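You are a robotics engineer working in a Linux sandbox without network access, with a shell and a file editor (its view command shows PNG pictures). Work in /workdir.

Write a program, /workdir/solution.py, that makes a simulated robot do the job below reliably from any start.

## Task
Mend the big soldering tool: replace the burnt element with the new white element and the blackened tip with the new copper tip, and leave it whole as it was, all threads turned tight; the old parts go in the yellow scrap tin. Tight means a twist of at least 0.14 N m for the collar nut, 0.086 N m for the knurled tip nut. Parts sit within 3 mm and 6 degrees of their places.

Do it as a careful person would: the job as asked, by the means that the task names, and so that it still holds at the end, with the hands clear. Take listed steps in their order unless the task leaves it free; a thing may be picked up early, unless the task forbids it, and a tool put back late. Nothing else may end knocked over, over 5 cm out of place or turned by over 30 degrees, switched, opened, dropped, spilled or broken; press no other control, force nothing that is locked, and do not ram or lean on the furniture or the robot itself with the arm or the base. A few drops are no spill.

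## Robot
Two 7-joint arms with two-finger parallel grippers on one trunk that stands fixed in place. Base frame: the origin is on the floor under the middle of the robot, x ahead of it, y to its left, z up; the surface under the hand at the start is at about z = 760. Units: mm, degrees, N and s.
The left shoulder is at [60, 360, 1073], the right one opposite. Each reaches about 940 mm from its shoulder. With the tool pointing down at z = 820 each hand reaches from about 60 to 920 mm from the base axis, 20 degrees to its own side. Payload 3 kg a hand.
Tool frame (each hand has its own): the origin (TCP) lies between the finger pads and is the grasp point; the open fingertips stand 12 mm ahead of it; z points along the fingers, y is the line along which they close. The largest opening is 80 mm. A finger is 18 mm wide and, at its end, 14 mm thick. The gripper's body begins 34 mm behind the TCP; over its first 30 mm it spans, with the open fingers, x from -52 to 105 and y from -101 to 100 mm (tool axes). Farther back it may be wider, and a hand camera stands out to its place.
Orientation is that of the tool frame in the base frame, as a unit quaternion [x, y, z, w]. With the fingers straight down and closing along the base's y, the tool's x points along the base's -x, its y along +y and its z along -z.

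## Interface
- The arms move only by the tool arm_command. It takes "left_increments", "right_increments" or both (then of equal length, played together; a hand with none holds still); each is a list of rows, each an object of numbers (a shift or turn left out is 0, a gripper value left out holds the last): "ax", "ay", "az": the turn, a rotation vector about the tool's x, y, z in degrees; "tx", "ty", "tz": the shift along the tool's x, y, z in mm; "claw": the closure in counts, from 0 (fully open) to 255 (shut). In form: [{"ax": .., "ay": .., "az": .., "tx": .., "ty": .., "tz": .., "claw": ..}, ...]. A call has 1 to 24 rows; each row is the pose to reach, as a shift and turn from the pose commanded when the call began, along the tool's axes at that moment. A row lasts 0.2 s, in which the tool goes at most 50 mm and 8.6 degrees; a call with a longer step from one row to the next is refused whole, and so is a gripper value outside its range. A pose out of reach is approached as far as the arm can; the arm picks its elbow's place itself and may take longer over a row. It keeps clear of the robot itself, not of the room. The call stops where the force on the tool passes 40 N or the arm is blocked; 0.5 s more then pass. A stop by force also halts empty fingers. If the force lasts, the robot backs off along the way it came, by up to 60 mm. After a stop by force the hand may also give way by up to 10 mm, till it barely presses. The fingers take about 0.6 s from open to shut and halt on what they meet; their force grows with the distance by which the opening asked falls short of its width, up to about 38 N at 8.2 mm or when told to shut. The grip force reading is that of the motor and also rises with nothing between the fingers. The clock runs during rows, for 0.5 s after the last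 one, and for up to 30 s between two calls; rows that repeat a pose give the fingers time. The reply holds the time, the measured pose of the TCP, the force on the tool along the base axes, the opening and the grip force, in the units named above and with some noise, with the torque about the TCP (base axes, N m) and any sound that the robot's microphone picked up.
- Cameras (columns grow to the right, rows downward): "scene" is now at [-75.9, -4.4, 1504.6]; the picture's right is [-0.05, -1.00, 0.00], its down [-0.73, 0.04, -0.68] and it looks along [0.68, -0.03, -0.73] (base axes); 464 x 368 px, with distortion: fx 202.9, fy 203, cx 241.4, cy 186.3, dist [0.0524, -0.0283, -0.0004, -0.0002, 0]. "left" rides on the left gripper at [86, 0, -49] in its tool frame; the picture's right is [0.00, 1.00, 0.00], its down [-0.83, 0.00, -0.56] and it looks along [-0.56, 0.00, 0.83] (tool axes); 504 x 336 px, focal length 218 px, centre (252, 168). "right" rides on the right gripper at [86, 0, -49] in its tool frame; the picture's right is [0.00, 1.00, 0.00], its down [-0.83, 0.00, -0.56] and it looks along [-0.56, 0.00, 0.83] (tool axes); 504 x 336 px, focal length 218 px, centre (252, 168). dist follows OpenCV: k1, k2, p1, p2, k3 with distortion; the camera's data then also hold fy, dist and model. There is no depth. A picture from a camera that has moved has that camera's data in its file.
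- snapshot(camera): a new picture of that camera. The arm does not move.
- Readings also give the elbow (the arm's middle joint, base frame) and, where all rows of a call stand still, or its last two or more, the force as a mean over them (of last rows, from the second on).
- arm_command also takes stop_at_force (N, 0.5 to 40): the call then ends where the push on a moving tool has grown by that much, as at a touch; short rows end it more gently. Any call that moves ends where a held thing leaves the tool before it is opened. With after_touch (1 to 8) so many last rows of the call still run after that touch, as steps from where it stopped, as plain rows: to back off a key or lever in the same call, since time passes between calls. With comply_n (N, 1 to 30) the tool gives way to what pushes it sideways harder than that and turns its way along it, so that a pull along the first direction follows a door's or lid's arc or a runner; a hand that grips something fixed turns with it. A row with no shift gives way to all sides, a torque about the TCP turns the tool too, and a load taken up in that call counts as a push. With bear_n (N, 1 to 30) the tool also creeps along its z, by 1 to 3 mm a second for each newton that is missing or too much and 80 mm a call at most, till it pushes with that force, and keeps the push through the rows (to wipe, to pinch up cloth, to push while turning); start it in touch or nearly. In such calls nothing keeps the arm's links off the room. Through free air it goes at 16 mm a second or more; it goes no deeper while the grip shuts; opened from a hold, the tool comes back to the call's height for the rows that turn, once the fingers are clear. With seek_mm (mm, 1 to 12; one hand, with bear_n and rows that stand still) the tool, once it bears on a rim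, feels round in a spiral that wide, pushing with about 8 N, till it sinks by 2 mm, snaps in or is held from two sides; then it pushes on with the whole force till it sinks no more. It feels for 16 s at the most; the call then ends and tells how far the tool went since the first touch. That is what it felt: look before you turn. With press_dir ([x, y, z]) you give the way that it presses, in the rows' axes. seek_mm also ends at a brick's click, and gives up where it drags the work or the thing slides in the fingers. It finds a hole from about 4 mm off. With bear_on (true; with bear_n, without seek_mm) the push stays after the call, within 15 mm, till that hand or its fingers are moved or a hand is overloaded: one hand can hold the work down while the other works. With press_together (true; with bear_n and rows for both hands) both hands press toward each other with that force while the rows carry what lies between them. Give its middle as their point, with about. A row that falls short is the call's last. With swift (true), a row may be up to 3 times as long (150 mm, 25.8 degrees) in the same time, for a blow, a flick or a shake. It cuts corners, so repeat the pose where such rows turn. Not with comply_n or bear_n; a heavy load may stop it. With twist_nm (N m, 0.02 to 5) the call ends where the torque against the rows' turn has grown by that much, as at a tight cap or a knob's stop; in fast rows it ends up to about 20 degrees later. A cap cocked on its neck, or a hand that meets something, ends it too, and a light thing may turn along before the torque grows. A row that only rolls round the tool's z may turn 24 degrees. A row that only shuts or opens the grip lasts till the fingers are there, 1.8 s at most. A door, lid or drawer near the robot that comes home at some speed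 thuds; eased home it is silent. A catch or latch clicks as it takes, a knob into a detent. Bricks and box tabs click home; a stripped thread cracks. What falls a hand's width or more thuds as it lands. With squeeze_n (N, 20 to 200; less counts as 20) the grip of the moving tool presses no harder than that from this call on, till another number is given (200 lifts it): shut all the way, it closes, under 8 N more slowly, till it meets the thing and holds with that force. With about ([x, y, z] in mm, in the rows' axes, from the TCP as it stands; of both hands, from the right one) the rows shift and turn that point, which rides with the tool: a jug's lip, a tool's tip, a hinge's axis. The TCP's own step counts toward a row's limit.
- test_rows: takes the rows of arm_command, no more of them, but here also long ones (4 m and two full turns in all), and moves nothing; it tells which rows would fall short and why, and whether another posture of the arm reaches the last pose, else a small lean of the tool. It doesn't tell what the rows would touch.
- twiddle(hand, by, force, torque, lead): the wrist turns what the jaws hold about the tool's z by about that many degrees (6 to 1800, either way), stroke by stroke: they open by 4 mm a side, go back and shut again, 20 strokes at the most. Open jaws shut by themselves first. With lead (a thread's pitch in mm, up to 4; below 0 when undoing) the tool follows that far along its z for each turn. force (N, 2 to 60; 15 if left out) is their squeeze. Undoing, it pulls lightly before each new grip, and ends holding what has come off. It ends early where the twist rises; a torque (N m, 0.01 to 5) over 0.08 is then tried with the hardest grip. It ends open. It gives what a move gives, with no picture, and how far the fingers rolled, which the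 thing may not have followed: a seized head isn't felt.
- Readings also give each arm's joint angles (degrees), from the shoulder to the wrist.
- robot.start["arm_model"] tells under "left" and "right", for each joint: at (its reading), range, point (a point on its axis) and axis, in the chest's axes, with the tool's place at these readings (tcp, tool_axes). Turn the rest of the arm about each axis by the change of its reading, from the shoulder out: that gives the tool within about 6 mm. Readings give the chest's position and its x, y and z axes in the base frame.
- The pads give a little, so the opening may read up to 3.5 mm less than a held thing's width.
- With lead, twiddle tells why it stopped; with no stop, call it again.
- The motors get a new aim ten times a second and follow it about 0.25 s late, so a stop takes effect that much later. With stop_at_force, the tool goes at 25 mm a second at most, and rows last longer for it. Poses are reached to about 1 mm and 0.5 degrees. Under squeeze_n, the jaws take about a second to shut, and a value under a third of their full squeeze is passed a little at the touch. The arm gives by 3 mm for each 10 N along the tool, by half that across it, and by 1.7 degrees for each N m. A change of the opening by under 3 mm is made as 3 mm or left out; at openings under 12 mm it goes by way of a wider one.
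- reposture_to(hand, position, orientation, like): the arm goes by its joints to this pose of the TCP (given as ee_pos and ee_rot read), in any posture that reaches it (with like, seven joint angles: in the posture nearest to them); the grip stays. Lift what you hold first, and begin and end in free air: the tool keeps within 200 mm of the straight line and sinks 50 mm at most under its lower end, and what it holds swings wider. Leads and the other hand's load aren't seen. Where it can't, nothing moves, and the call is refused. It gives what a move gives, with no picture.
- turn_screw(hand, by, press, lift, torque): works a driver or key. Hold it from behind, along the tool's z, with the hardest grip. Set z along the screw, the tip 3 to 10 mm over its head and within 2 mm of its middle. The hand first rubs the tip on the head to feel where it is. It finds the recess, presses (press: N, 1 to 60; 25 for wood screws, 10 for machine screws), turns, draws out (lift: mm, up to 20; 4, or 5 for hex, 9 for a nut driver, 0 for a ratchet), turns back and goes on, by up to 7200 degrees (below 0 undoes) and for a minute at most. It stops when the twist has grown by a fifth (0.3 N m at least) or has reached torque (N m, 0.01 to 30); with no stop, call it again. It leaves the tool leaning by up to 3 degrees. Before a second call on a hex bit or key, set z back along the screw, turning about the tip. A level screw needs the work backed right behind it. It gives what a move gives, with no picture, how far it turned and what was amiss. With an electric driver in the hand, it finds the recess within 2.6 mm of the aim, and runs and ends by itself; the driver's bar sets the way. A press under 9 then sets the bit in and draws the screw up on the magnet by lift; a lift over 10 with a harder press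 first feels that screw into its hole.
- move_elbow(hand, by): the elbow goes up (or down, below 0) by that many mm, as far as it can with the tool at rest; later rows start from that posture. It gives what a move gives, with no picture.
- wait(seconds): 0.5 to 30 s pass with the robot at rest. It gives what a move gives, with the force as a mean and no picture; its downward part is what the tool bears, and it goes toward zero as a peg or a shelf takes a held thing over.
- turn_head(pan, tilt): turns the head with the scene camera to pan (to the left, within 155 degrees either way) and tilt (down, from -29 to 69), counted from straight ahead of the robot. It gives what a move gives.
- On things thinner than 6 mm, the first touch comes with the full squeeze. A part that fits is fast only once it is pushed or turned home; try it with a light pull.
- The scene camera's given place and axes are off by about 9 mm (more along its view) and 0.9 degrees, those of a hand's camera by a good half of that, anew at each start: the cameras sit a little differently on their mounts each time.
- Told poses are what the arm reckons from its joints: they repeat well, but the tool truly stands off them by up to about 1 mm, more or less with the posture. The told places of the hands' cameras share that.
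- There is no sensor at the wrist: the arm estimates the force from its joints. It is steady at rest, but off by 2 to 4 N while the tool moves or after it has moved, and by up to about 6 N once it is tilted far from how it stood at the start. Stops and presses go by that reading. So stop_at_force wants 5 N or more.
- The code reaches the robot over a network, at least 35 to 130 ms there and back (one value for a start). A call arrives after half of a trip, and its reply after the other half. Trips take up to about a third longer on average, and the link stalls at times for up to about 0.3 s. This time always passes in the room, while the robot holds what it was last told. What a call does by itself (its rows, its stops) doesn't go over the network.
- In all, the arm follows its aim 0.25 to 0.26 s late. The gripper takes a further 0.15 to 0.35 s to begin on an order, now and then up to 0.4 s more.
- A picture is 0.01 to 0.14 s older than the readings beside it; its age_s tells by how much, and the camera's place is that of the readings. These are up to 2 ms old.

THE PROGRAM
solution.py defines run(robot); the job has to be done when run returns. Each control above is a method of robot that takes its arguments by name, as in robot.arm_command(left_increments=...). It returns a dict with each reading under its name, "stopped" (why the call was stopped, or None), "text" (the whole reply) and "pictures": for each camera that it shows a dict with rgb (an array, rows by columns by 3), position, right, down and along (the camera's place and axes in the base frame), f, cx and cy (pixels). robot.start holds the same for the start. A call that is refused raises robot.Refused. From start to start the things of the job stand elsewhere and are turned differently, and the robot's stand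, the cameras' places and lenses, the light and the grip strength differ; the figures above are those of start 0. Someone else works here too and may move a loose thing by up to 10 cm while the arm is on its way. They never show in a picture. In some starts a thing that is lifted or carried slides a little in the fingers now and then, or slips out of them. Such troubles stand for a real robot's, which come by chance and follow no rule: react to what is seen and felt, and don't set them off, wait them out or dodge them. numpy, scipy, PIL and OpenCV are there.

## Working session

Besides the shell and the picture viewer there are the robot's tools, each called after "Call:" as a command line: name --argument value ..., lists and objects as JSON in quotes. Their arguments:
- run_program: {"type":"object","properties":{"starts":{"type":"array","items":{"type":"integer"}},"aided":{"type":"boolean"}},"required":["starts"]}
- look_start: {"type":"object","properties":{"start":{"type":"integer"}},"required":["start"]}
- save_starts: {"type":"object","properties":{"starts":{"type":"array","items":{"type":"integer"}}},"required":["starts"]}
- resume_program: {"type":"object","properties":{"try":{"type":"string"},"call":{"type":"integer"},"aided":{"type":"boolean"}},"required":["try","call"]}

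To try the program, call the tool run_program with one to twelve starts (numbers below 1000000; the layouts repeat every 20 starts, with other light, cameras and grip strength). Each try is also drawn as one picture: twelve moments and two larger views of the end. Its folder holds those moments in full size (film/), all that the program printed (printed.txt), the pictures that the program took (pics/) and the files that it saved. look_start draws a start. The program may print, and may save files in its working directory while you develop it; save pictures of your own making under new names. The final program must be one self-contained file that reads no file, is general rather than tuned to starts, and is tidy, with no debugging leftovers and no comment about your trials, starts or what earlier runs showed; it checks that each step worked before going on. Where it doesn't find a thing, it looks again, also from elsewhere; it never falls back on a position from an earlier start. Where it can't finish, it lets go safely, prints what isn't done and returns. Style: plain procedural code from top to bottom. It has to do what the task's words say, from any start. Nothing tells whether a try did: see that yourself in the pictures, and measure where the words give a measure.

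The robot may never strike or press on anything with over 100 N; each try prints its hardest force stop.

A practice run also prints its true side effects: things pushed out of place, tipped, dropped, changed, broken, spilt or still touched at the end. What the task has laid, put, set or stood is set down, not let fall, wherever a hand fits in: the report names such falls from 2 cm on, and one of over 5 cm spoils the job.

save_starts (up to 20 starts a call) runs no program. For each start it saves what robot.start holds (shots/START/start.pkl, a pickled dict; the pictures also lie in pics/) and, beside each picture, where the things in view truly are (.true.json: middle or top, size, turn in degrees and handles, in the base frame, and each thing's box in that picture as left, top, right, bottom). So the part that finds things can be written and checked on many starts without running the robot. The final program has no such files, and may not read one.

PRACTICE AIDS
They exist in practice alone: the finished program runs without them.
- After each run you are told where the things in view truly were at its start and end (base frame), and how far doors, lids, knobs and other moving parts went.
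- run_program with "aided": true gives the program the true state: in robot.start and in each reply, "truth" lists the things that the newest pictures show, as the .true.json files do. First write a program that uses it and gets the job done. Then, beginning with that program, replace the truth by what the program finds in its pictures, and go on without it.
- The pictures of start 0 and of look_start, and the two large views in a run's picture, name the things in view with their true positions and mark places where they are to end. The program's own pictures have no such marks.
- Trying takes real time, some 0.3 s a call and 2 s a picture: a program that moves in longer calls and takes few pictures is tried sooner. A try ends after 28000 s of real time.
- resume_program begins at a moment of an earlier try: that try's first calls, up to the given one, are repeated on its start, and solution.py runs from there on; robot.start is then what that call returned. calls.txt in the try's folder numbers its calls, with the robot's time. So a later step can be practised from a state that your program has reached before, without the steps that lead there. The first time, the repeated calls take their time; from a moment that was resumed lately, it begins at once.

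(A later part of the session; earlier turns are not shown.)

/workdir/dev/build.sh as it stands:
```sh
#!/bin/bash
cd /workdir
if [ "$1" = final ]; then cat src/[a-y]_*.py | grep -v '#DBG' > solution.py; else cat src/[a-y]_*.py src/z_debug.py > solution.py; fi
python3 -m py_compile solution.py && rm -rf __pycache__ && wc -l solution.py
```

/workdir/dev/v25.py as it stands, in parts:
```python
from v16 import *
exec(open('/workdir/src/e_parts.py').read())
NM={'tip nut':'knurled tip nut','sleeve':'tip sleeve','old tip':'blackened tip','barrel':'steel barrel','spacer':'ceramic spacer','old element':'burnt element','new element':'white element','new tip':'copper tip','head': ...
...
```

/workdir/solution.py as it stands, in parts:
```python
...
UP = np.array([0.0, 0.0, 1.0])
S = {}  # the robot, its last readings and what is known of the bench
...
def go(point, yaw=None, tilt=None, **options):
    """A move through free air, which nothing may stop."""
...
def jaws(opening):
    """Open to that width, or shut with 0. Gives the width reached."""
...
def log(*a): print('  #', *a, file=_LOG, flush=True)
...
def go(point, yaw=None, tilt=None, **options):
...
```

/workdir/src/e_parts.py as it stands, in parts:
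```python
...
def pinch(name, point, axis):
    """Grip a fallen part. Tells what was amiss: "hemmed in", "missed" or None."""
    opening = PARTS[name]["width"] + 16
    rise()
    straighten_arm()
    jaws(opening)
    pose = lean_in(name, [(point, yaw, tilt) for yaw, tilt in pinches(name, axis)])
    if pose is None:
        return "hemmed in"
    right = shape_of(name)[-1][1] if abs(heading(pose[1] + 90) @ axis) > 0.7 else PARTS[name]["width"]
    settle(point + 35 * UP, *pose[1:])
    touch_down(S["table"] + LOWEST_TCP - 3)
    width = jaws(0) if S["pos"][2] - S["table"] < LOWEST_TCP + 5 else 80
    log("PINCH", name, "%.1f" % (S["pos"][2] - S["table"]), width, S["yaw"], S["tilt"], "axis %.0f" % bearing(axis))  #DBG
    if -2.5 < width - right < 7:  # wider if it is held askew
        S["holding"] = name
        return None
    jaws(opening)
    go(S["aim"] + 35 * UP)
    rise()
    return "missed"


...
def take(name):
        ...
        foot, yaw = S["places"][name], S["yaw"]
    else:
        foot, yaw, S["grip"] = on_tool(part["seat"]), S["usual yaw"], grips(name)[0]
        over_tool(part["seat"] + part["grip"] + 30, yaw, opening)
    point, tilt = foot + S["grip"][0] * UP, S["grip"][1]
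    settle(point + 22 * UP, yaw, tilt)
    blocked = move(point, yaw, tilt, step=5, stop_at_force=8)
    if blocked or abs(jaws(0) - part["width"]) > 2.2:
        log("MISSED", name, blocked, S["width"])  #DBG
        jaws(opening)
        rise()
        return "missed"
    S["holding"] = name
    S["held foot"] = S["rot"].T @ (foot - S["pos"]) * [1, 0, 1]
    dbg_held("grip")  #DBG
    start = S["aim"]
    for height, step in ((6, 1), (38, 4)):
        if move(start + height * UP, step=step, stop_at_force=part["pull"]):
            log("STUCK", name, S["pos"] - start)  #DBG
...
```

Call:
run_program --starts '[240,242,243,248,251,253]' --aided true

```text
start 240: the program ran to its end; ended at 2261 s after 1261 calls; force stops 0; side effects: none; picture: runs/052_start240/film.png
truly, at the start (base frame, mm): steel barrel middle [566.0, -141.0, 907.0], turned -135.0 degrees; vented heat shield middle [566.0, -141.0, 894.0], turned -135.0 degrees; copper tip middle [686.0, -64.0, 790.0], turned 45.0 degrees; tip sleeve middle [566.0, -141.0, 949.0], turned -135.0 degrees; white element middle [658.0, -92.0, 793.0], turned 45.0 degrees; collar nut middle [566.0, -141.0, 867.0], turned -135.0 degrees; knurled tip nut middle [566.0, -141.0, 936.0], turned -135.0 degrees; blackened tip middle [566.0, -141.0, 951.0], turned -135.0 degrees; scrap top [534.0, -53.0, 764.0], turned 58.0 degrees; soldering tool leaflet middle [691.0, -305.0, 888.0], turned -135.0 degrees; yellow scrap tin middle [534.0, -53.0, 771.0], turned 58.0 degrees; black plant pot middle [976.0, -484.0, 1055.0], turned 50.0 degrees; black plant pot middle [976.0, -484.0, 1045.0], turned 80.0 degrees; black plant pot middle [976.0, -484.0, 1035.0], turned 50.0 degrees; black plant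 pot middle [976.0, -484.0, 1025.0], turned 110.0 degrees
truly, at the end (base frame, mm): steel barrel middle [566.0, -141.0, 907.0], turned -5.0 degrees; vented heat shield middle [566.0, -141.0, 894.0], turned 31.0 degrees; copper tip middle [567.0, -141.0, 951.0], turned -46.0 degrees; tip sleeve middle [566.0, -142.0, 949.0], turned -96.0 degrees; white element middle [566.0, -141.0, 883.0], turned -45.0 degrees; collar nut middle [566.0, -141.0, 867.0], turned 180.0 degrees; knurled tip nut middle [566.0, -141.0, 936.0], turned -160.0 degrees; burnt element middle [514.0, -46.0, 770.0], turned 154.0 degrees; blackened tip middle [543.0, -38.0, 769.0], turned 167.0 degrees; scrap top [534.0, -53.0, 764.0], turned 58.0 degrees; yellow scrap tin middle [534.0, -53.0, 771.0], turned 58.0 degrees; soldering tool leaflet middle [691.0, -305.0, 888.0], turned -135.0 degrees
truly, parts that move: dispenser hot tap lever turns from 0 (shut) to 25 (open) degrees: -0 at the start, -0 to -0 on the way, -0 at the end; dispenser cold tap lever turns from 0 (shut) to 25 (open) degrees: -0 at the start, -0 to -0 on the way, -0 at the end
The soldering tool is mended, with both nuts tight.

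start 242: the program ran to its end; ended at 1326 s after 786 calls; force stops 0; side effects: bi nut on the floor; picture: runs/052_start242/film.png
truly, at the start (base frame, mm): steel barrel middle [450.0, -50.0, 907.0], turned -90.0 degrees; vented heat shield middle [450.0, -50.0, 894.0], turned -90.0 degrees; copper tip middle [480.0, 90.0, 790.0], turned 90.0 degrees; white element middle [480.0, 50.0, 793.0], turned 90.0 degrees; collar nut middle [450.0, -50.0, 867.0], turned -90.0 degrees; knurled tip nut middle [450.0, -50.0, 936.0], turned -90.0 degrees; scrap top [409.0, 143.0, 764.0], turned -96.0 degrees; dispenser cold tap lever middle [651.0, 225.0, 1021.0], turned to -0.0 degrees (shut 0.0, open 25.0); dispenser hot tap lever middle [651.0, 335.0, 1021.0], turned to -0.0 degrees (shut 0.0, open 25.0); white water dispenser middle [768.0, 280.0, 1056.0], turned 90.0 degrees; soldering tool leaflet middle [654.0, -77.0, 888.0], turned -90.0 degrees; yellow scrap tin middle [409.0, 143.0, 771.0], turned -96.0 degrees
truly, at the end (base frame, mm): ceramic spacer middle [449.0, -50.0, 868.0], turned -83.0 degrees; steel barrel middle [450.0, -50.0, 907.0], turned 147.0 degrees; vented heat shield middle [453.0, -53.0, 894.0], turned -158.0 degrees; copper tip middle [450.0, -49.0, 951.0], turned 92.0 degrees; white element middle [450.0, -50.0, 883.0], turned 15.0 degrees; collar nut middle [453.0, -53.0, 892.0], turned 82.0 degrees; burnt element middle [435.0, 139.0, 770.0], turned 174.0 degrees; blackened tip middle [409.0, 160.0, 769.0], turned -9.0 degrees; scrap top [409.0, 143.0, 764.0], turned -96.0 degrees; dispenser hot tap lever middle [651.0, 335.0, 1021.0], turned to -0.0 degrees (shut 0.0, open 25.0); soldering tool leaflet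 middle [654.0, -77.0, 888.0], turned -90.0 degrees; dispenser cold tap lever middle [651.0, 225.0, 1021.0], turned to -0.0 degrees (shut 0.0, open 25.0); white water dispenser middle [768.0, 280.0, 1056.0], turned 90.0 degrees
truly, parts that move: dispenser cold tap lever turns from 0 (shut) to 25 (open) degrees: -0 at the start, -0 to -0 on the way, -0 at the end; dispenser hot tap lever turns from 0 (shut) to 25 (open) degrees: -0 at the start, -0 to -0 on the way, -0 at the end
Stopped because the tip nut is not to be found on the bench. Not done: put back the tip nut; tighten the tip nut; tighten the collar nut; take the hand clear.

start 243: the program ran to its end; ended at 3590 s after 1767 calls; force stops 0; side effects: none; picture: runs/052_start243/film.png
truly, at the start (base frame, mm): steel barrel middle [636.0, -141.0, 907.0], turned -135.0 degrees; vented heat shield middle [636.0, -141.0, 894.0], turned -135.0 degrees; copper tip middle [757.0, -64.0, 790.0], turned 45.0 degrees; tip sleeve middle [636.0, -141.0, 949.0], turned -135.0 degrees; white element middle [728.0, -92.0, 793.0], turned 45.0 degrees; collar nut middle [636.0, -141.0, 867.0], turned -135.0 degrees; knurled tip nut middle [636.0, -141.0, 936.0], turned -135.0 degrees; blackened tip middle [636.0, -141.0, 951.0], turned -135.0 degrees; scrap top [701.0, 20.0, 764.0], turned -135.0 degrees; soldering tool leaflet middle [761.0, -305.0, 888.0], turned -135.0 degrees; yellow scrap tin middle [701.0, 20.0, 771.0], turned -135.0 degrees
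truly, at the end (base frame, mm): ceramic spacer middle [637.0, -141.0, 868.0], turned -42.0 degrees; steel barrel middle [449.0, -219.0, 775.0], turned 77.0 degrees; vented heat shield middle [471.0, -224.0, 776.0], turned -102.0 degrees; copper tip middle [492.0, -229.0, 775.0], turned 74.0 degrees; tip sleeve middle [490.0, -228.0, 775.0], turned -103.0 degrees; white element middle [636.0, -141.0, 883.0], turned -86.0 degrees; collar nut middle [478.0, -227.0, 779.0], turned 73.0 degrees; knurled tip nut middle [477.0, -226.0, 775.0], turned -103.0 degrees; burnt element middle [722.0, 9.0, 770.0], turned 154.0 degrees; blackened tip middle [713.0, 33.0, 769.0], turned 164.0 degrees; scrap top [702.0, 20.0, 764.0], turned -135.0 degrees; soldering tool leaflet middle [761.0, -305.0, 888.0], turned -135.0 degrees; yellow scrap tin middle [702.0, 20.0, 771.0], turned -135.0 degrees
truly, parts that move: dispenser cold tap lever turns from 0 (shut) to 25 (open) degrees: -0 at the start, -0 to -0 on the way, -0 at the end; dispenser hot tap lever turns from 0 (shut) to 25 (open) degrees: -0 at the start, -0 to -0 on the way, -0 at the end
Stopped because the head could not be moved. Not done: tighten the collar nut; take the hand clear.

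start 248: the program ran to its end; ended at 1975 s after 1144 calls; force stops 0; side effects: none; picture: runs/052_start248/film.png
truly, at the start (base frame, mm): steel barrel middle [450.0, -150.0, 907.0], turned -90.0 degrees; vented heat shield middle [450.0, -150.0, 894.0], turned -90.0 degrees; copper tip middle [480.0, -10.0, 790.0], turned 90.0 degrees; tip sleeve middle [450.0, -150.0, 949.0], turned -90.0 degrees; white element middle [480.0, -50.0, 793.0], turned 90.0 degrees; collar nut middle [450.0, -150.0, 867.0], turned -90.0 degrees; knurled tip nut middle [450.0, -150.0, 936.0], turned -90.0 degrees; blackened tip middle [450.0, -150.0, 951.0], turned -90.0 degrees; scrap top [421.0, 60.0, 764.0], turned 89.0 degrees; dispenser cold tap lever middle [651.0, 125.0, 1021.0], turned to -0.0 degrees (shut 0.0, open 25.0); dispenser hot tap lever middle [651.0, 235.0, 1021.0], turned to -0.0 degrees (shut 0.0, open 25.0); soldering tool leaflet middle [654.0, -177.0, 888.0], turned -90.0 degrees; white water dispenser middle [768.0, 180.0, 1056.0], turned 90.0 degrees; yellow scrap tin middle [421.0, 60.0, 771.0], turned 89.0 degrees
truly, at the end (base frame, mm): steel barrel middle [450.0, -150.0, 907.0], turned -155.0 degrees; vented heat shield middle [449.0, -150.0, 894.0], turned -89.0 degrees; copper tip middle [450.0, -150.0, 951.0], turned -134.0 degrees; tip sleeve middle [450.0, -150.0, 949.0], turned 19.0 degrees; white element middle [450.0, -150.0, 883.0], turned -2.0 degrees; collar nut middle [450.0, -150.0, 867.0], turned 123.0 degrees; knurled tip nut middle [450.0, -150.0, 936.0], turned -98.0 degrees; burnt element middle [397.0, 73.0, 770.0], turned -5.0 degrees; blackened tip middle [431.0, 75.0, 769.0], turned -24.0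 degrees; scrap top [421.0, 60.0, 764.0], turned 89.0 degrees; dispenser hot tap lever middle [651.0, 235.0, 1021.0], turned to -0.0 degrees (shut 0.0, open 25.0); dispenser cold tap lever middle [651.0, 125.0, 1021.0], turned to -0.0 degrees (shut 0.0, open 25.0); soldering tool leaflet middle [654.0, -177.0, 888.0], turned -90.0 degrees; yellow scrap tin middle [421.0, 60.0, 771.0], turned 89.0 degrees
truly, parts that move: dispenser cold tap lever turns from 0 (shut) to 25 (open) degrees: -0 at the start, -0 to -0 on the way, -0 at the end; dispenser hot tap lever turns from 0 (shut) to 25 (open) degrees: -0 at the start, -0 to -0 on the way, -0 at the end
The soldering tool is mended, with both nuts tight.

start 251: the program ran to its end; ended at 1840 s after 1055 calls; force stops 0; side effects: none; picture: runs/052_start251/film.png
truly, at the start (base frame, mm): steel barrel middle [530.0, -177.0, 907.0], turned -135.0 degrees; vented heat shield middle [530.0, -177.0, 894.0], turned -135.0 degrees; copper tip middle [651.0, -99.0, 790.0], turned 45.0 degrees; tip sleeve middle [530.0, -177.0, 949.0], turned -135.0 degrees; white element middle [622.0, -127.0, 793.0], turned 45.0 degrees; collar nut middle [530.0, -177.0, 867.0], turned -135.0 degrees; knurled tip nut middle [530.0, -177.0, 936.0], turned -135.0 degrees; blackened tip middle [530.0, -177.0, 951.0], turned -135.0 degrees; scrap top [572.0, -37.0, 764.0], turned -33.0 degrees; soldering tool leaflet middle [655.0, -340.0, 888.0], turned -135.0 degrees; dispenser cold tap lever middle [867.0, -124.0, 1021.0], turned to -0.0 degrees (shut 0.0, open 25.0)
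truly, at the end (base frame, mm): steel barrel middle [531.0, -177.0, 907.0], turned 50.0 degrees; vented heat shield middle [530.0, -177.0, 894.0], turned 55.0 degrees; copper tip middle [531.0, -176.0, 951.0], turned -105.0 degrees; tip sleeve middle [530.0, -176.0, 949.0], turned 90.0 degrees; white element middle [530.0, -177.0, 883.0], turned -99.0 degrees; collar nut middle [530.0, -177.0, 867.0], turned 108.0 degrees; knurled tip nut middle [531.0, -177.0, 936.0], turned -126.0 degrees; burnt element middle [561.0, -39.0, 770.0], turned -134.0 degrees; blackened tip middle [566.0, -25.0, 769.0], turned 55.0 degrees; scrap top [572.0, -37.0, 764.0], turned -33.0 degrees; yellow scrap tin middle [572.0, -37.0, 771.0], turned -33.0 degrees; soldering tool leaflet middle [655.0, -340.0, 888.0], turned -135.0 degrees
truly, parts that move: dispenser cold tap lever turns from 0 (shut) to 25 (open) degrees: -0 at the start, -0 to -0 on the way, -0 at the end; dispenser hot tap lever turns from 0 (shut) to 25 (open) degrees: -0 at the start, -0 to -0 on the way, -0 at the end
The soldering tool is mended, with both nuts tight.

start 253: the program ran to its end; ended at 1445 s after 764 calls; force stops 0; side effects: bi barrel on the floor; bi shield on the floor; picture: runs/052_start253/film.png
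truly, at the start (base frame, mm): steel barrel middle [566.0, -71.0, 907.0], turned -135.0 degrees; vented heat shield middle [566.0, -71.0, 894.0], turned -135.0 degrees; copper tip middle [686.0, 7.0, 790.0], turned 45.0 degrees; tip sleeve middle [566.0, -71.0, 949.0], turned -135.0 degrees; white element middle [658.0, -21.0, 793.0], turned 45.0 degrees; collar nut middle [566.0, -71.0, 867.0], turned -135.0 degrees; knurled tip nut middle [566.0, -71.0, 936.0], turned -135.0 degrees; blackened tip middle [566.0, -71.0, 951.0], turned -135.0 degrees; scrap top [631.0, 91.0, 764.0], turned -135.0 degrees; soldering tool leaflet middle [691.0, -234.0, 888.0], turned -135.0 degrees; yellow scrap tin middle [631.0, 91.0, 771.0], turned -135.0 degrees; black plant pot middle [976.0, -413.0, 1055.0], turned 50.0 degrees; black plant pot middle [976.0, -413.0, 1045.0], turned 80.0 degrees; black plant pot middle [976.0, -413.0, 1035.0], turned 50.0 degrees; black plant pot middle [976.0, -413.0, 1025.0], turned 110.0 degrees; black plant pot middle [976.0, -413.0, 1015.0], turned 80.0 degrees
truly, at the end (base frame, mm): ceramic spacer middle [566.0, -71.0, 868.0], turned -30.0 degrees; steel barrel middle [-118.0, 651.0, 10.0], turned -34.0 degrees; vented heat shield middle [241.0, -6.0, 13.0], turned -179.0 degrees; copper tip middle [686.0, 7.0, 790.0], turned 45.0 degrees; tip sleeve middle [485.0, -174.0, 769.0], turned 11.0 degrees; white element middle [566.0, -71.0, 883.0], turned -16.0 degrees; collar nut middle [473.0, -3.0, 779.0], turned 81.0 degrees; knurled tip nut middle [449.0, -209.0, 768.0], turned 37.0 degrees; burnt element middle [657.0, 84.0, 770.0], turned 142.0 degrees; blackened tip middle [638.0, 107.0, 769.0], turned 161.0 degrees; scrap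 top [631.0, 90.0, 764.0], turned -135.0 degrees
truly, parts that move: dispenser cold tap lever turns from 0 (shut) to 25 (open) degrees: -0 at the start, -0 to -0 on the way, -0 at the end; dispenser hot tap lever turns from 0 (shut) to 25 (open) degrees: -0 at the start, -0 to -0 on the way, -0 at the end
Stopped because there is no room for the hand round the barrel. Not done: put back barrel, shield and collar; fit the copper tip; put back the sleeve; put back the tip nut; tighten the tip nut; tighten the collar nut; take the hand clear.
```

```bash
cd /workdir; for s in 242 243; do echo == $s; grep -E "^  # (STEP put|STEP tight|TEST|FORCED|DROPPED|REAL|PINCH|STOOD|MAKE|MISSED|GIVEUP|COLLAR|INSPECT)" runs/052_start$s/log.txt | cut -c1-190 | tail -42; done
```

```text
== 242
  # COLLAR 89.2 0.38 0.16 true [ 0.2 -0.6  0.5] yaw -90 tilt 0
  # STEP put back the spacer
  # STEP put back barrel, shield and collar
  # TEST barrel
  # FORCED SLIP barrel
  # DROPPED barrel [ 399.4 -209.3 1033.7] true [ -12.4   -2.7 -279.7] yaw -54 tilt 92
  # INSPECT barrel [ 362.8 -215.6] h91 up 0.07 0.37 [ 361.5 -231.6  774.6] 36/2; true [ 387. -212.  754.] yaw -54 tilt 92
  # PINCH barrel 15.3 12.6 216.0 32.0 axis 36
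  # STOOD barrel 59.9 56.7 [ 398.3 -207.7] 129 -60 true [ 0.5  0.4 -2.7] yaw 151 tilt 2
  # INSPECT barrel [ 402.2 -212.9] h93 up 0.32 0.16 [ 374.7 -238.8  781.1] 33/10; true [ 400. -210.  760.] yaw 151 tilt 0
  # STEP put back the sleeve
  # STEP put back the tip nut
  # TEST tip nut
  # PINCH tip nut 15.2 20.4 0.0 20.0 axis -180
  # STOOD tip nut 15.3 16.0 [ 327.3 -217.4] 126 -48 true [-0.1  0.2  0.2] yaw -143 tilt 68
  # TESTLAY tip nut None
  # INSPECT tip nut [ 328.2 -218.8] h92 up 0.03 0.33 [ 333.8 -225.5  770.8] 124/-0; true [ 330. -219.  760.] yaw -143 tilt 90
  # PINCH tip nut 15.3 20.4 123.75 -48.0 axis 124
  # DROPPED tip nut [ 328.6 -217.   946.8] true [ 116.4 -189.  -400.8] yaw -148 tilt 77
  # INSPECT tip nut [ 447.8 -279.4] h92 up -0.17 -0.13 [ 454.5 -299.8  768.6] 49/-0; true [ 958. -482.   -4.] yaw 133 tilt 90
  # INSPECT tip nut [499.8  40.6] h92 up -0.14 -0.05 [477.4  41.6 771.5] 4/-0; true [ 958. -482.   -4.] yaw 133 tilt 90
  # INSPECT tip nut [ 325.8 -285.4] h92 up -0.15 -0.10 [ 336.2 -286.3  768.9] -120/-0; true [ 958. -482.   -4.] yaw 133 tilt 90
  # INSPECT tip nut [ 473.8 -281.4] h92 up -0.18 -0.14 [ 470.4 -296.   769.6] 150/-0; true [ 958. -482.   -4.] yaw 133 tilt 90
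  # GIVEUP the tip nut is not to be found on the bench
== 243
  # INSPECT head [ 489.6 -189.9] h133 up 0.05 0.26 [ 491.9 -200.4  776.2] 165/2; true [ 454. -197.  760.] yaw 70 tilt 89
  # PINCH head 16.6 27.8 -15.000000000000028 32.0 axis 165
  # INSPECT head [ 458.1 -203.2] h132 up 0.04 0.26 [ 474.5 -211.   776. ] -21/10; true [ 454. -205.  760.] yaw 80 tilt 89
  # INSPECT head [ 432.1 -197.2] h132 up 0.04 0.27 [ 507.7 -222.1  772. ] 168/2; true [ 454. -205.  760.] yaw 80 tilt 89
  # INSPECT head [ 488.1 -227.2] h131 up 0.04 0.26 [ 489.2 -217.8  770.5] 168/2; true [ 454. -205.  760.] yaw 80 tilt 89
  # INSPECT head [ 492.1 -195.2] h132 up 0.04 0.27 [ 489.2 -209.7  775.7] 168/2; true [ 454. -205.  760.] yaw 80 tilt 89
  # PINCH head 16.7 12.6 -12.000000000000028 32.0 axis 168
  # INSPECT head [ 466.  -206.8] h132 up 0.04 0.27 [ 495.2 -214.5  776.7] 168/2; true [ 459. -210.  754.] yaw 80 tilt 89
  # INSPECT head [ 438.  -200.8] h132 up 0.04 0.26 [ 497.5 -208.7  776.6] 174/2; true [ 459. -210.  754.] yaw 80 tilt 89
  # INSPECT head [ 486.  -230.8] h133 up 0.05 0.26 [ 494.7 -218.3  776.2] 165/2; true [ 459. -210.  754.] yaw 80 tilt 89
  # INSPECT head [ 498.  -198.8] h133 up 0.05 0.27 [ 495.6 -218.2  776.7] 165/2; true [ 459. -210.  754.] yaw 80 tilt 89
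  # PINCH head 17.0 28.6 -15.000000000000028 32.0 axis 165
  # INSPECT head [ 442.2 -200.1] h131 up 0.04 0.26 [ 498.4 -213.8  777.4] 165/2; true [ 460. -208.  754.] yaw 75 tilt 89
  # INSPECT head [ 468.2 -206.1] h132 up 0.04 0.26 [ 496.3 -213.5  776.2] 165/2; true [ 460. -208.  754.] yaw 75 tilt 89
  # INSPECT head [ 482.2 -230.1] h134 up 0.05 0.28 [ 498.5 -214.6  777.3] 165/2; true [ 460. -208.  754.] yaw 75 tilt 89
  # INSPECT head [ 500.2 -200.1] h131 up 0.04 0.27 [ 496.8 -214.   776.8] 165/2; true [ 460. -208.  754.] yaw 75 tilt 89
  # INSPECT head [ 510.2 -220.1] h132 up 0.04 0.25 [ 499.6 -204.7  776.7] 174/2; true [ 460. -208.  754.] yaw 75 tilt 89
  # PINCH head 16.6 28.4 -15.000000000000028 32.0 axis 165
  # INSPECT head [ 443.1 -194.4] h133 up 0.05 0.26 [ 460.8 -199.2  778.6] -18/10; true [ 461. -206.  755.] yaw 71 tilt 89
  # INSPECT head [ 469.1 -204.4] h133 up 0.04 0.25 [ 498.6 -202.3  775.7] 171/2; true [ 461. -206.  755.] yaw 71 tilt 89
  # INSPECT head [ 485.1 -230.4] h132 up 0.06 0.27 [ 495.8 -212.5  775.2] 162/2; true [ 461. -206.  755.] yaw 71 tilt 89
  # INSPECT head [ 501.1 -198.4] h132 up 0.05 0.28 [ 497.6 -212.8  776.2] 162/2; true [ 461. -206.  755.] yaw 71 tilt 89
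  # PINCH head 16.8 28.4 -18.00000000000003 32.0 axis 162
  # INSPECT head [ 488.4 -231.8] h132 up 0.05 0.26 [ 496.1 -214.9  776.2] 156/2; true [ 462. -204.  755.] yaw 67 tilt 89
  # INSPECT head [ 450.4 -195.8] h133 up 0.04 0.25 [ 519.2 -213.3  773.9] 159/2; true [ 462. -204.  755.] yaw 67 tilt 89
  # INSPECT head [ 472.4 -203.8] h133 up 0.05 0.24 [ 497.3 -230.6  776.9] 159/10; true [ 462. -204.  755.] yaw 67 tilt 89
  # INSPECT head [ 500.4 -199.8] h133 up 0.05 0.27 [ 497.  -211.8  775.8] 159/2; true [ 462. -204.  755.] yaw 67 tilt 89
  # INSPECT head [ 510.4 -223.8] h131 up 0.04 0.25 [ 465.6 -208.   775.9] -12/2; true [ 462. -204.  755.] yaw 67 tilt 89
  # PINCH head 16.7 28.2 -21.00000000000003 32.0 axis 159
  # INSPECT head [ 448.1 -190.1] h132 up 0.05 0.28 [ 460.6 -198.4  777.1] -18/10; true [ 463. -202.  755.] yaw 63 tilt 89
  # INSPECT head [ 488.1 -232.1] h133 up 0.06 0.27 [ 463.5 -199.6  779. ] -18/10; true [ 463. -202.  755.] yaw 63 tilt 89
  # INSPECT head [ 474.1 -204.1] h134 up 0.05 0.26 [ 512.7 -219.5  775.1] 153/2; true [ 463. -202.  755.] yaw 63 tilt 89
  # INSPECT head [ 496.1 -196.1] h132 up 0.05 0.27 [ 503.8 -206.7  777. ] 162/2; true [ 463. -202.  755.] yaw 63 tilt 89
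  # INSPECT head [ 510.1 -224.1] h133 up 0.03 0.26 [ 462.5 -199.3  778. ] -18/10; true [ 463. -202.  755.] yaw 63 tilt 89
  # PINCH head 16.7 6.8 173.99999999999997 32.0 axis -18
  # INSPECT head [ 431.5 -213.3] h132 up 0.05 0.27 [ 478.6 -210.4  777.6] -21/10; true [ 453. -213.  755.] yaw 85 tilt 90
  # INSPECT head [ 459.5 -211.3] h132 up 0.04 0.25 [ 490.3 -209.8  777.3] 177/2; true [ 453. -213.  755.] yaw 85 tilt 90
  # INSPECT head [ 487.5 -233.3] h133 up 0.05 0.27 [ 490.6 -228.2  772.1] 168/2; true [ 453. -213.  755.] yaw 85 tilt 90
  # INSPECT head [ 491.5 -197.3] h133 up 0.04 0.25 [ 490.2 -229.3  772. ] 168/2; true [ 453. -213.  755.] yaw 85 tilt 90
  # INSPECT head [ 509.5 -215.3] h133 up 0.04 0.24 [ 507.8 -206.3  774.9] 177/10; true [ 453. -213.  755.] yaw 85 tilt 90
  # PINCH head 17.0 12.6 -12.000000000000028 32.0 axis 168
  # GIVEUP the head could not be moved
```

```bash
cd /workdir; n=$(grep -n "DROPPED tip nut" runs/052_start242/log.txt | head -1 | cut -d: -f1); sed -n "$((n-16)),${n}p" runs/052_start242/log.txt | cut -c1-210; echo; grep -E "^  # (TEST|FORCED|DROPPED|REAL|PINCH|STOOD|MAKE|MISSED|GIVEUP|COLLAR)" runs/052_start253/log.txt | cut -c1-170 | tail; for s in 240 248 251; do echo == $s;  grep -E "^  # (TEST |FORCED|DROPPED|REAL|PINCH|STOOD|MAKE|MISSED|GIVEUP|COLLAR)" runs/052_start$s/log.txt | cut -c1-130; done
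```

```text
674 touch_down<pinch<stand_up p 327.3,-216.2,786.4 y124 t-48 e -0.4,0.1,0.4 er 0.3,-0,0.2 F -1,-0.8,0.5 M 0.05,-0.07,0.11 w 36.3 g 0.0 J -61,-34,118,162,-35,25,-33 stop_at_force=5
675 touch_down<pinch<stand_up p 326.9,-216.6,774.8 y124 t-48 e -0.8,-0.3,0 er 0,-0,0.1 F 0.2,-1,0.2 M 0.16,0.02,-0.17 w 36.3 g 0.0 J -64,-36,122,161,-34,24,-33 stop_at_force=5
     | stopped in row 11 (right hand): the force on the tool changed by as much as was asked; the commanded pose now 
676 touch_down<pinch<stand_up p 326.9,-216.6,774.8 y124 t-48 e -0.8,-0.3,0 er 0.1,0.1,0.1 F 0.2,-1,0.1 M 0.16,0.02,-0.17 w 36.3 g 0.1 J -64,-36,122,161,-34,24,-33 stop_at_force=5
     | stopped in row 2 (right hand): the force on the tool changed by as much as was asked; the commanded pose now l
677 jaws<pinch<stand_up p 326.9,-216.6,774.8 y124 t-48 e -0.8,-0.3,0 er 0.1,0.1,0.1 F 0.2,-1,0.2 M 0.15,0.02,-0.17 w 20.4 g 30.4 J -64,-36,122,161,-34,24,-33
      T knurled:329,-220,760-780/-147/90
  # PINCH tip nut 15.3 20.4 123.75 -48.0 axis 124
678 stand_up<find_again<take p 327.4,-216.6,814.2 y124 t-48 e -0.3,-0.3,-0.6 er 0.1,0.1,0.1 F 0.1,-0.4,0.2 M 0.05,0.02,-0.3 w 16.2 g 31.3 J -53,-28,108,164,-37,30,-35
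      T knurled:330,-221,784-805/-146/88
679 rise<stand_up<find_again p 327.6,-216.3,889.3 y124 t-48 e -0.1,0,-0.2 er -0.1,0,0.2 F 0.9,-1.1,1 M 0.08,0.05,-0.24 w 16.2 g 30.6 J -16,-26,71,167,-33,42,-46
      T knurled:330,-220,859-880/-146/88
680 rise<stand_up<find_again p 328.6,-217,946.8 y124 t-29 e 0,0,0 er 0,0,0 F -1,0,1 M 0.02,-0.14,-0.16 w 0.0 g 21.6 J 9,-35,36,170,-13,43,-74
     | heard: thud
     | stopped in row 3 (right hand): the held thing left the tool; the commanded pose is now the measured one
      T knurled:445,-406,546-577/-148/77
  # DROPPED tip nut [ 328.6 -217.   946.8] true [ 116.4 -189.  -400.8] yaw -148 tilt 77

  # TEST barrel
  # FORCED SLIP barrel
  # DROPPED barrel [ 492.1    2.5 1034.7] true [  -9.1   19.5 -276.7] yaw 74 tilt 91
  # PINCH barrel 16.4 28.7 -12.0 32.0 axis 168
  # PINCH barrel 13.3 0.0 -9.000000000000014 0.0 axis -9
  # PINCH barrel 16.1 0.0 -9.0 32.0 axis 171
  # PINCH barrel 16.1 0.0 -9.0 32.0 axis 171
  # PINCH barrel 45.1 80 -9.0 32.0 axis 171
  # MAKE ROOM barrel []
  # GIVEUP there is no room for the hand round the barrel
== 240
  # COLLAR 91.7 0.36 0.13 true [-0.4 -0.3  1.1] yaw -135 tilt 0
  # TEST barrel
  # FORCED SLIP barrel
  # DROPPED barrel [ 419.  -218.3 1034. ] true [  -8.     5.3 -281. ] yaw -91 tilt 92
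  # PINCH barrel 15.7 12.7 176.99999999999997 20.0 axis -3
  # STOOD barrel 57.7 57.4 [ 418.3 -215.2] 113 -72 true [0.1 0.7 0.8] yaw 136 tilt 1
  # TEST tip nut
  # PINCH tip nut 16.2 19.8 0.0 32.0 axis -180
  # STOOD tip nut 16.0 16.0 [ 351.9 -177.4] 141 -48 true [-0.8  0.2 -3.9] yaw -142 tilt 79
  # PINCH tip nut 16.2 20.3 138.75 -48.0 axis 139
  # STOOD tip nut 16.5 16.0 [ 446.2 -275.8] -37 32 true [-0.9  0.4 -1.4] yaw 18 tilt 11
  # COLLAR 94.0 0.34 0.13 true [-0.4 -0.3  5.1] yaw 143 tilt 0
  # TEST head
  # FORCED SLIP head
  # DROPPED head [ 419.5 -219.1 1034. ] true [ -25.5    0.1 -280. ] yaw 84 tilt 91
  # PINCH head 16.2 20.3 170.99999999999997 32.0 axis -9
  # STOOD head 62.5 59.8 [ 416.8 -217.5] 113 -60 true [-1.  -0.  -1.6] yaw -7 tilt 1
  # COLLAR 93.0 0.12 0.41 true [ 0.6 -5.3 25.1] yaw 1 tilt 5
  # COLLAR 100.0 0.32 0.14 true [-0.4 -0.3  8.1] yaw 2 tilt 0
  # COLLAR 91.2 0.35 0.13 true [-0.4 -0.3  1.1] yaw 180 tilt 0
== 248
  # COLLAR 90.0 0.37 0.15 true [-1.5  0.3 -0.1] yaw -90 tilt 0
  # TEST spacer
  # PINCH spacer 14.3 29.0 0.0 20.0 axis -180
  # STOOD spacer 17.7 18.4 [ 334.2 -299.1] 113 -48 true [-1.7 -1.1 -3.4] yaw 159 tilt 68
  # PINCH spacer 14.8 29.3 116.25000000000001 -48.0 axis 116
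  # STOOD spacer 15.4 16.0 [ 350.5 -217.5] 88 32 true [-0.8  0.1 -0.4] yaw 143 tilt 10
  # TEST barrel
  # FORCED SLIP barrel
  # DROPPED barrel [ 402.4 -311.7 1035.1] true [  -9.4   -2.3 -287.1] yaw -51 tilt 102
  # PINCH barrel 15.2 12.5 33.000000000000014 -30.0 axis 33
  # STOOD barrel 72.5 62.3 [ 401.7 -307.4] 118 45 true [ 0.3 -0.5 -1.3] yaw 8 tilt 29
  # COLLAR 94.1 0.33 0.13 true [-1.5  0.3  2.9] yaw -58 tilt 0
  # COLLAR 97.9 0.35 0.15 true [-1.5  0.3  6.9] yaw -56 tilt 0
  # COLLAR 89.3 0.35 0.15 true [-1.5  0.3 -0.1] yaw 123 tilt 0
== 251
  # COLLAR 91.5 0.37 0.16 true [-1.2  0.4  0.1] yaw -135 tilt 0
  # TEST spacer
  # PINCH spacer 14.7 27.7 30.0 20.0 axis -180
  # STOOD spacer 19.1 18.3 [ 337.1 -200.8] 136 -48 true [-0.5  0.2 -5.6] yaw 73 tilt 68
  # PINCH spacer 15.0 29.3 135.0 -48.0 axis 135
  # STOOD spacer 15.4 16.0 [ 414.1 -152.4] -69 32 true [-0.4 -0.6 -0.3] yaw -123 tilt 10
  # TEST barrel
  # FORCED SLIP barrel
  # DROPPED barrel [ 383.5 -257.2 1034.7] true [ -15.5    3.2 -280.7] yaw -101 tilt 92
  # PINCH barrel 14.9 12.5 167.99999999999994 20.0 axis -12
  # STOOD barrel 59.2 57.8 [ 382.5 -254.1] 111 -72 true [-0.3 -0.5 -1.3] yaw 178 tilt 1
  # COLLAR 88.6 0.18 0.42 true [-2.2  3.4 23.1] yaw -78 tilt 5
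  # COLLAR 99.1 0.37 0.19 true [-1.2  0.4  7.1] yaw -70 tilt 0
  # COLLAR 97.8 0.37 0.20 true [-1.2  0.4  7.1] yaw -70 tilt 0
  # COLLAR 89.7 0.36 0.19 true [-1.2  0.4  0.1] yaw 108 tilt 0
```

```bash
cd /workdir; for f in runs/04[89]_*/log.txt runs/05[012]_*/log.txt; do awk -v f=$f '/# PINCH/{p=$0;n=0;o="";next} p&&/^[0-9]+ .* w /{for(i=1;i<=NF;i++) if($i=="w") o=o" "$(i+1); n++; if(n==4){print substr(f,6,12), substr(p,11,50), "|", o; p=""}}' $f; done | cut -c1-130 | grep -v " 0.0 [-0-9.]* [-0-9.]* ax" | head -90
```

```text
048_start200 sleeve -3.1 10.1 165.0 -1.0 |  10.1 10.1 10.1 10.1
048_start201 tip nut -1.9 20.5 59.99999999999999 -48.0 |  20.5 20.5 20.5 0.0
048_start201 barrel -3.4 12.5 5.999999999999972 1.0 |  12.5 12.5 12.5 12.5
048_start201 spacer -1.6 28.1 120.0 -48.0 |  28.1 28.1 28.1 28.1
048_start201 spacer -2.0 28.9 120.0 20.0 |  28.9 28.9 28.9 28.9
048_start204 tip nut -0.9 16.7 30.0 32.0 |  35.9 35.9 35.9 35.9
048_start204 tip nut -0.8 17.0 60.0 32.0 |  35.9 35.9 35.9 35.9
048_start204 tip nut -1.1 17.0 30.0 32.0 |  35.9 35.9 35.9 35.9
048_start204 tip nut -1.3 20.5 -60.0 32.0 |  20.5 20.5 20.5 20.5
048_start204 tip nut -1.0 20.5 -60.0 32.0 |  20.5 20.5 20.5 20.5
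048_start204 tip nut -1.1 20.5 -60.0 32.0 |  20.5 20.5 20.5 20.5
048_start204 tip nut -1.2 20.2 -60.0 32.0 |  20.2 20.2 20.2 20.2
049_start200 new element 15.0 7.0 59.99999999999999 -30.0 |  6.9 6.9 6.9 6.9
050_start200 barrel 13.7 23.0 -15.000000000000028 0.0 |  29.1 29.1 29.1 29.1
050_start200 barrel 13.4 12.5 -15.000000000000028 0.0 |  12.5 12.5 12.5 12.5
050_start202 spacer 15.0 28.8 239.99999999999997 32.0 |  28.8 28.8 28.8 28.8
050_start202 spacer 15.1 28.5 180.00000000000003 32.0 |  28.5 28.5 28.5 28.5
050_start202 spacer 15.3 28.8 127.49999999999997 32.0 |  28.8 28.8 28.8 28.8
050_start202 barrel 13.8 12.5 28.5 0.0 |  12.5 12.5 12.5 12.5
050_start202 barrel 12.7 12.5 -21.0 0.0 |  12.5 12.5 12.5 12.5
050_start202 barrel 12.7 12.5 -21.0 0.0 |  12.5 12.5 12.5 12.5
050_start202 barrel 13.8 12.5 -21.0 0.0 |  12.5 12.5 12.5 12.5
050_start202 barrel 15.3 12.5 160.50000000000003 32.0 |  12.5 12.5 12.5 12.5
050_start202 new tip 46.5 80 -31.49999999999997 20.0 |  24.3 24.3 24.3 24.3
050_start202 new tip 14.7 6.4 -31.49999999999997 20.0 |  6.4 6.4 6.4 6.4
050_start202 new tip 15.1 7.0 112.49999999999997 32.0 |  7.0 7.0 7.0 7.0
050_start202 sleeve 15.0 12.5 30.0 32.0 |  12.5 12.5 12.5 0.0
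050_start203 spacer 13.4 28.6 0.0 32.0 |  28.6 28.6 28.6 28.6
050_start205 barrel 13.1 23.6 -12.000000000000028 0.0 |  29.4 29.4 29.4 29.4
050_start205 barrel 13.6 23.2 -12.000000000000028 0.0 |  29.1 29.1 29.1 29.1
050_start205 barrel 13.1 12.7 -12.000000000000028 0.0 |  12.7 12.7 12.7 12.7
050_start205 barrel 15.2 23.2 58.5 -30.0 |  29.1 29.1 29.1 29.1
050_start205 barrel 27.2 80 58.43886992541661 -29.6163427881729 |  29.1 29.1 29.1 29.1
050_start205 barrel 42.7 80 58.5 -30.0 |  29.1 29.1 29.1 29.1
050_start205 barrel 15.5 23.2 57.0 -30.0 |  29.1 29.1 29.1 29.1
050_start205 barrel 26.8 80 57.23310332540376 -29.6049002531961 |  29.1 29.1 29.1 29.1
050_start205 barrel 46.9 80 56.55528816560718 -29.7865429870436 |  29.1 29.1 29.1 29.1
050_start213 spacer 13.8 28.5 0.0 32.0 |  28.5 28.5 28.5 28.5
050_start213 spacer 14.1 28.8 -44.99999999999997 32.0 |  28.8 28.8 28.8 28.8
051_start220 barrel 15.2 12.7 177.0 20.0 axis -3 |  12.7 12.7 12.7 12.7
051_start220 sleeve 15.6 11.8 7.105427357601002e-15 32.0 axis - |  11.8 11.8 11.8 11.8
051_start220 sleeve 15.4 11.8 63.74999999999994 -48.0 axis 64 |  11.8 11.8 11.8 11.8
051_start221 barrel 15.4 12.7 165.0 32.0 axis -15 |  12.7 12.7 12.7 12.7
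051_start221 sleeve 14.0 11.9 0.0 20.0 axis -180 |  11.9 11.9 11.9 11.9
051_start221 sleeve 14.4 11.9 -15.0 32.0 axis 165 |  11.9 11.9 11.9 11.9
051_start221 tip nut 14.9 20.3 180.0 -48.0 axis -180 |  20.3 20.3 20.3 20.2
051_start221 tip nut 14.3 20.5 93.75 -30.0 axis 94 |  20.5 20.5 20.5 20.5
051_start222 barrel 13.5 12.6 48.0 0.0 axis 48 |  12.6 12.6 12.6 12.6
051_start222 barrel 14.9 12.6 149.99999999999997 32.0 axis -30 |  12.6 12.6 12.6 12.6
051_start222 head 14.5 19.7 45.0 -48.0 axis 45 |  19.7 19.7 19.7 19.7
051_start223 barrel 13.8 12.6 171.0 20.0 axis -9 |  12.6 12.6 12.6 12.6
051_start223 sleeve 14.7 11.6 0.0 32.0 axis -180 |  11.6 11.6 11.4 11.4
051_start223 sleeve 14.9 10.2 -52.5 32.0 axis 128 |  10.2 10.2 10.2 10.2
051_start223 tip nut 14.4 19.9 0.0 32.0 axis -180 |  19.9 19.9 19.9 19.9
051_start223 tip nut 14.5 20.4 -56.25 32.0 axis 124 |  20.4 20.4 20.4 20.4
051_start223 head 14.5 20.3 174.0 32.0 axis -6 |  20.3 20.3 20.3 20.3
051_start225 barrel 14.1 12.5 170.99999999999997 32.0 axis -9 |  12.5 12.5 12.5 12.5
051_start225 tip nut 14.7 20.3 0.0 32.0 axis -180 |  20.3 20.3 20.3 20.3
051_start225 tip nut 14.3 20.3 -41.24999999999997 32.0 axis 139 |  20.3 20.3 20.3 20.3
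051_start225 head 14.3 19.6 165.00000000000003 32.0 axis -15 |  19.6 19.6 19.6 19.6
051_start228 spacer 15.2 28.6 0.0 32.0 axis -180 |  28.6 28.6 28.6 28.6
051_start228 spacer 14.8 28.9 135.0 -30.0 axis 135 |  28.9 28.9 28.9 28.9
051_start228 barrel 43.5 80 44.99999999999997 20.0 axis -147 |  29.7 29.7 29.7 29.7
051_start228 barrel 44.0 80 44.99999999999997 20.0 axis -147 |  29.7 29.7 29.7 29.7
051_start228 barrel 41.1 80 33.0 -30.0 axis 33 |  29.7 29.7 29.7 29.7
051_start228 barrel 39.2 80 44.99999999999997 20.0 axis -147 |  29.7 29.7 29.7 29.7
051_start228 barrel 12.7 28.6 32.99999999999997 0.0 axis -147 |  29.7 29.4 29.4 29.4
051_start228 barrel 39.0 80 30.0 -30.0 axis 30 |  29.7 29.7 29.7 29.7
051_start228 barrel 14.8 12.7 30.0 -30.0 axis 30 |  12.7 12.7 12.7 12.7
051_start228 tip nut 15.4 20.0 0.0 32.0 axis -180 |  20.0 20.0 20.0 20.0
051_start228 tip nut 20.8 20.2 147.5 -30.0 axis 172 |  20.2 20.2 20.2 20.2
051_start228 head 14.6 22.7 45.0 -48.0 axis 45 |  35.9 35.9 35.9 35.9
051_start228 head 39.3 80 44.99999999999997 -48.0 axis 45 |  35.9 35.9 35.9 35.9
051_start228 head 14.7 22.7 44.99999999999997 -48.0 axis 45 |  35.9 35.9 35.9 35.9
051_start228 head 14.7 22.7 44.99999999999997 -48.0 axis 45 |  35.9 35.9 35.9 35.9
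051_start228 head 33.0 80 44.99999999999997 -48.0 axis 45 |  35.9 35.9 35.9 35.9
051_start228 head 28.2 80 44.99999999999997 -48.0 axis 45 |  35.9 35.9 35.9 35.9
051_start228 head 14.7 22.7 44.99999999999997 -48.0 axis 45 |  35.9 35.9 35.9 35.9
051_start228 head 36.0 80 42.0 -48.0 axis 42 |  35.9 35.9 35.9 35.9
051_start228 head 14.5 22.7 44.99999999999997 -48.0 axis 45 |  35.9 35.9 35.9 35.9
051_start228 head 14.5 23.2 44.99999999999997 -48.0 axis 45 |  36.2 36.2 36.2 36.2
051_start228 head 14.5 23.0 44.99999999999997 -48.0 axis 45 |  35.9 35.9 35.9 35.9
051_start231 barrel 12.8 12.5 -12.000000000000028 0.0 axis -12 |  12.5 12.5 12.5 12.5
051_start231 barrel 14.0 12.5 135.0 20.0 axis -45 |  12.5 12.5 12.5 12.5
051_start231 tip nut 14.0 19.8 0.0 32.0 axis -180 |  19.8 19.8 19.8 19.8
051_start231 tip nut 14.1 20.5 138.75 -48.0 axis 139 |  20.5 20.5 20.5 20.5
052_start240 barrel 15.7 12.7 176.99999999999997 20.0 axis -3 |  12.7 12.7 12.7 12.7
052_start240 tip nut 16.2 19.8 0.0 32.0 axis -180 |  19.8 19.8 19.8 19.8
052_start240 tip nut 16.2 20.3 138.75 -48.0 axis 139 |  20.3 20.3 20.3 20.3
052_start240 head 16.2 20.3 170.99999999999997 32.0 axis -9 |  20.3 20.3 20.3 20.3
```

```bash
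cd /workdir; n=$(grep -n "FORCED SLIP barrel" runs/052_start253/log.txt | head -1 | cut -d: -f1); tail -n +$n runs/052_start253/log.txt | grep -E "^      T |^  # (PINCH|INSPECT|SEARCH)|\|" | cut -c1-200 | head -50
```

```text
     | heard: snap
      T barrel:479,5,807-877/-111/40 shield:472,7,808-856/-111/40 white:568,-71,850-917/-16/4 collar:455,9,781-841/126/40
      T barrel:483,22,758-790/74/91 shield:471,21,757-795/-104/90 collar:481,19,755-804/80/90
      T white:566,-71,850-916/-16/0
      T spacer:566,-71,860-876/-30/0
  # SEARCH barrel [484.6  18.4 759.5] 0.12
  # INSPECT barrel [487.7  36.8] h128 up 0.09 0.38 [510.9  10.3 775. ] 168/10; true [483.  22. 758.] yaw 74 tilt 91
     | stopped in row 10 (right hand): the force on the tool changed by as much as was asked; the commanded pose now 
      T barrel:483,21,758-789/74/91 shield:472,20,757-795/-105/90 collar:481,18,755-804/79/90
      T barrel:487,16,759-788/78/91 shield:479,17,757-795/-105/90 collar:486,15,755-804/79/90
     | stopped in row 4 (right hand): the force on the tool changed by as much as was asked; the commanded pose now l
      T shield:479,17,757-795/-106/90
     | stopped in row 3 (right hand): the force on the tool changed by as much as was asked; the commanded pose now l
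      T shield:479,17,757-795/-105/90 collar:486,15,755-804/78/90
  # PINCH barrel 16.4 28.7 -12.0 32.0 axis 168
      T barrel:487,16,759-788/79/91 shield:479,17,757-795/-104/90
      T barrel:479,18,753-818/76/132 shield:477,19,761-809/-34/125 collar:482,18,754-811/76/111
      T barrel:457,26,817-883/69/173 shield:425,44,705-747/145/20 collar:474,20,755-804/80/90
     | heard: thud, thud, thud
      T barrel:234,240,105-167/47/1 shield:299,-19,-8-35/149/95 collar:471,5,752-808/80/90
     | heard: thud, thud
      T barrel:-119,651,-11-33/-33/97 shield:241,-6,-9-36/-178/95 collar:471,3,753-807/80/90
      T barrel:-118,651,-12-32/-34/97 shield:241,-6,-9-35/-179/94
  # SEARCH barrel [473.6  -0.1 759.3] 0.17
  # INSPECT barrel [481.5  17.6] h88 up 0.10 0.38 [443.9   2.8 777.6] -9/10; true [-118.  651.  -12.] yaw -34 tilt 97
  # PINCH barrel 13.3 0.0 -9.000000000000014 0.0 axis -9
  # SEARCH barrel [469.5   4.4 759.1] 0.16
  # INSPECT barrel [475.4  20.3] h127 up 0.12 0.38 [477.7  -6.4 772.9] 171/2; true [-118.  651.  -12.] yaw -34 tilt 97
     | stopped in row 11 (right hand): the force on the tool changed by as much as was asked; the commanded pose now 
     | stopped in row 3 (right hand): the force on the tool changed by as much as was asked; the commanded pose now l
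  # PINCH barrel 16.1 0.0 -9.0 32.0 axis 171
  # SEARCH barrel [469.9   1.6 759.3] 0.16
  # INSPECT barrel [475.9  20.1] h128 up 0.12 0.38 [477.6  -6.7 773.2] 171/2; true [-118.  651.  -12.] yaw -34 tilt 97
     | stopped in row 11 (right hand): the force on the tool changed by as much as was asked; the commanded pose now 
     | stopped in row 3 (right hand): the force on the tool changed by as much as was asked; the commanded pose now l
  # PINCH barrel 16.1 0.0 -9.0 32.0 axis 171
  # SEARCH barrel [468.9   5.2 759.2] 0.16
  # INSPECT barrel [477.8  19.8] h128 up 0.12 0.40 [500.6 -12.8 779.4] 171/10; true [-118.  651.  -12.] yaw -34 tilt 97
      T collar:472,3,753-807/80/90
      T collar:471,-1,755-804/80/90
     | stopped in row 6 (right hand): the force on the tool changed by as much as was asked; the commanded pose now l
     | stopped in row 4 (right hand): the force on the tool changed by as much as was asked; the commanded pose now l
      T collar:473,-3,755-804/81/90
  # PINCH barrel 45.1 80 -9.0 32.0 axis 171
  # SEARCH barrel [474.9  -4.  759.5] 0.17
  # INSPECT barrel [493.   -8.3] h171 up 0.15 0.41 [464.8 -13.5 773.4] -9/2; true [-118.  651.  -12.] yaw -34 tilt 97
```

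```bash
cd /workdir; python3 - <<'E'
p='/workdir/src/e_parts.py'; s=open(p).read()
old='''        S["holding"] = name
        return None
    jaws(opening)
    go(S["aim"] + 35 * UP)
'''
new='''        S["holding"] = name
        return None
    jaws(max(opening, S["width"] + 8))
    go(S["aim"] + 35 * UP)
'''
assert old in s; s=s.replace(old,new)
old='''        log("MISSED", name, blocked, S["width"])  #DBG
        jaws(opening)
'''
new='''        log("MISSED", name, blocked, S["width"])  #DBG
        jaws(max(opening, S["width"] + 8))
'''
assert old in s; s=s.replace(old,new)
open(p,'w').write(s)
E
dev/build.sh final; awk 'length>120{print FILENAME":"FNR": "length}' solution.py; grep -c "log(\|dbg_" solution.py; grep -n "[^.]log(\|dbg_" solution.py | head; python3 -m pyflakes solution.py 2>/dev/null | head; cp solution.py old/final_053.py
```

```text
1500 solution.py
7
```

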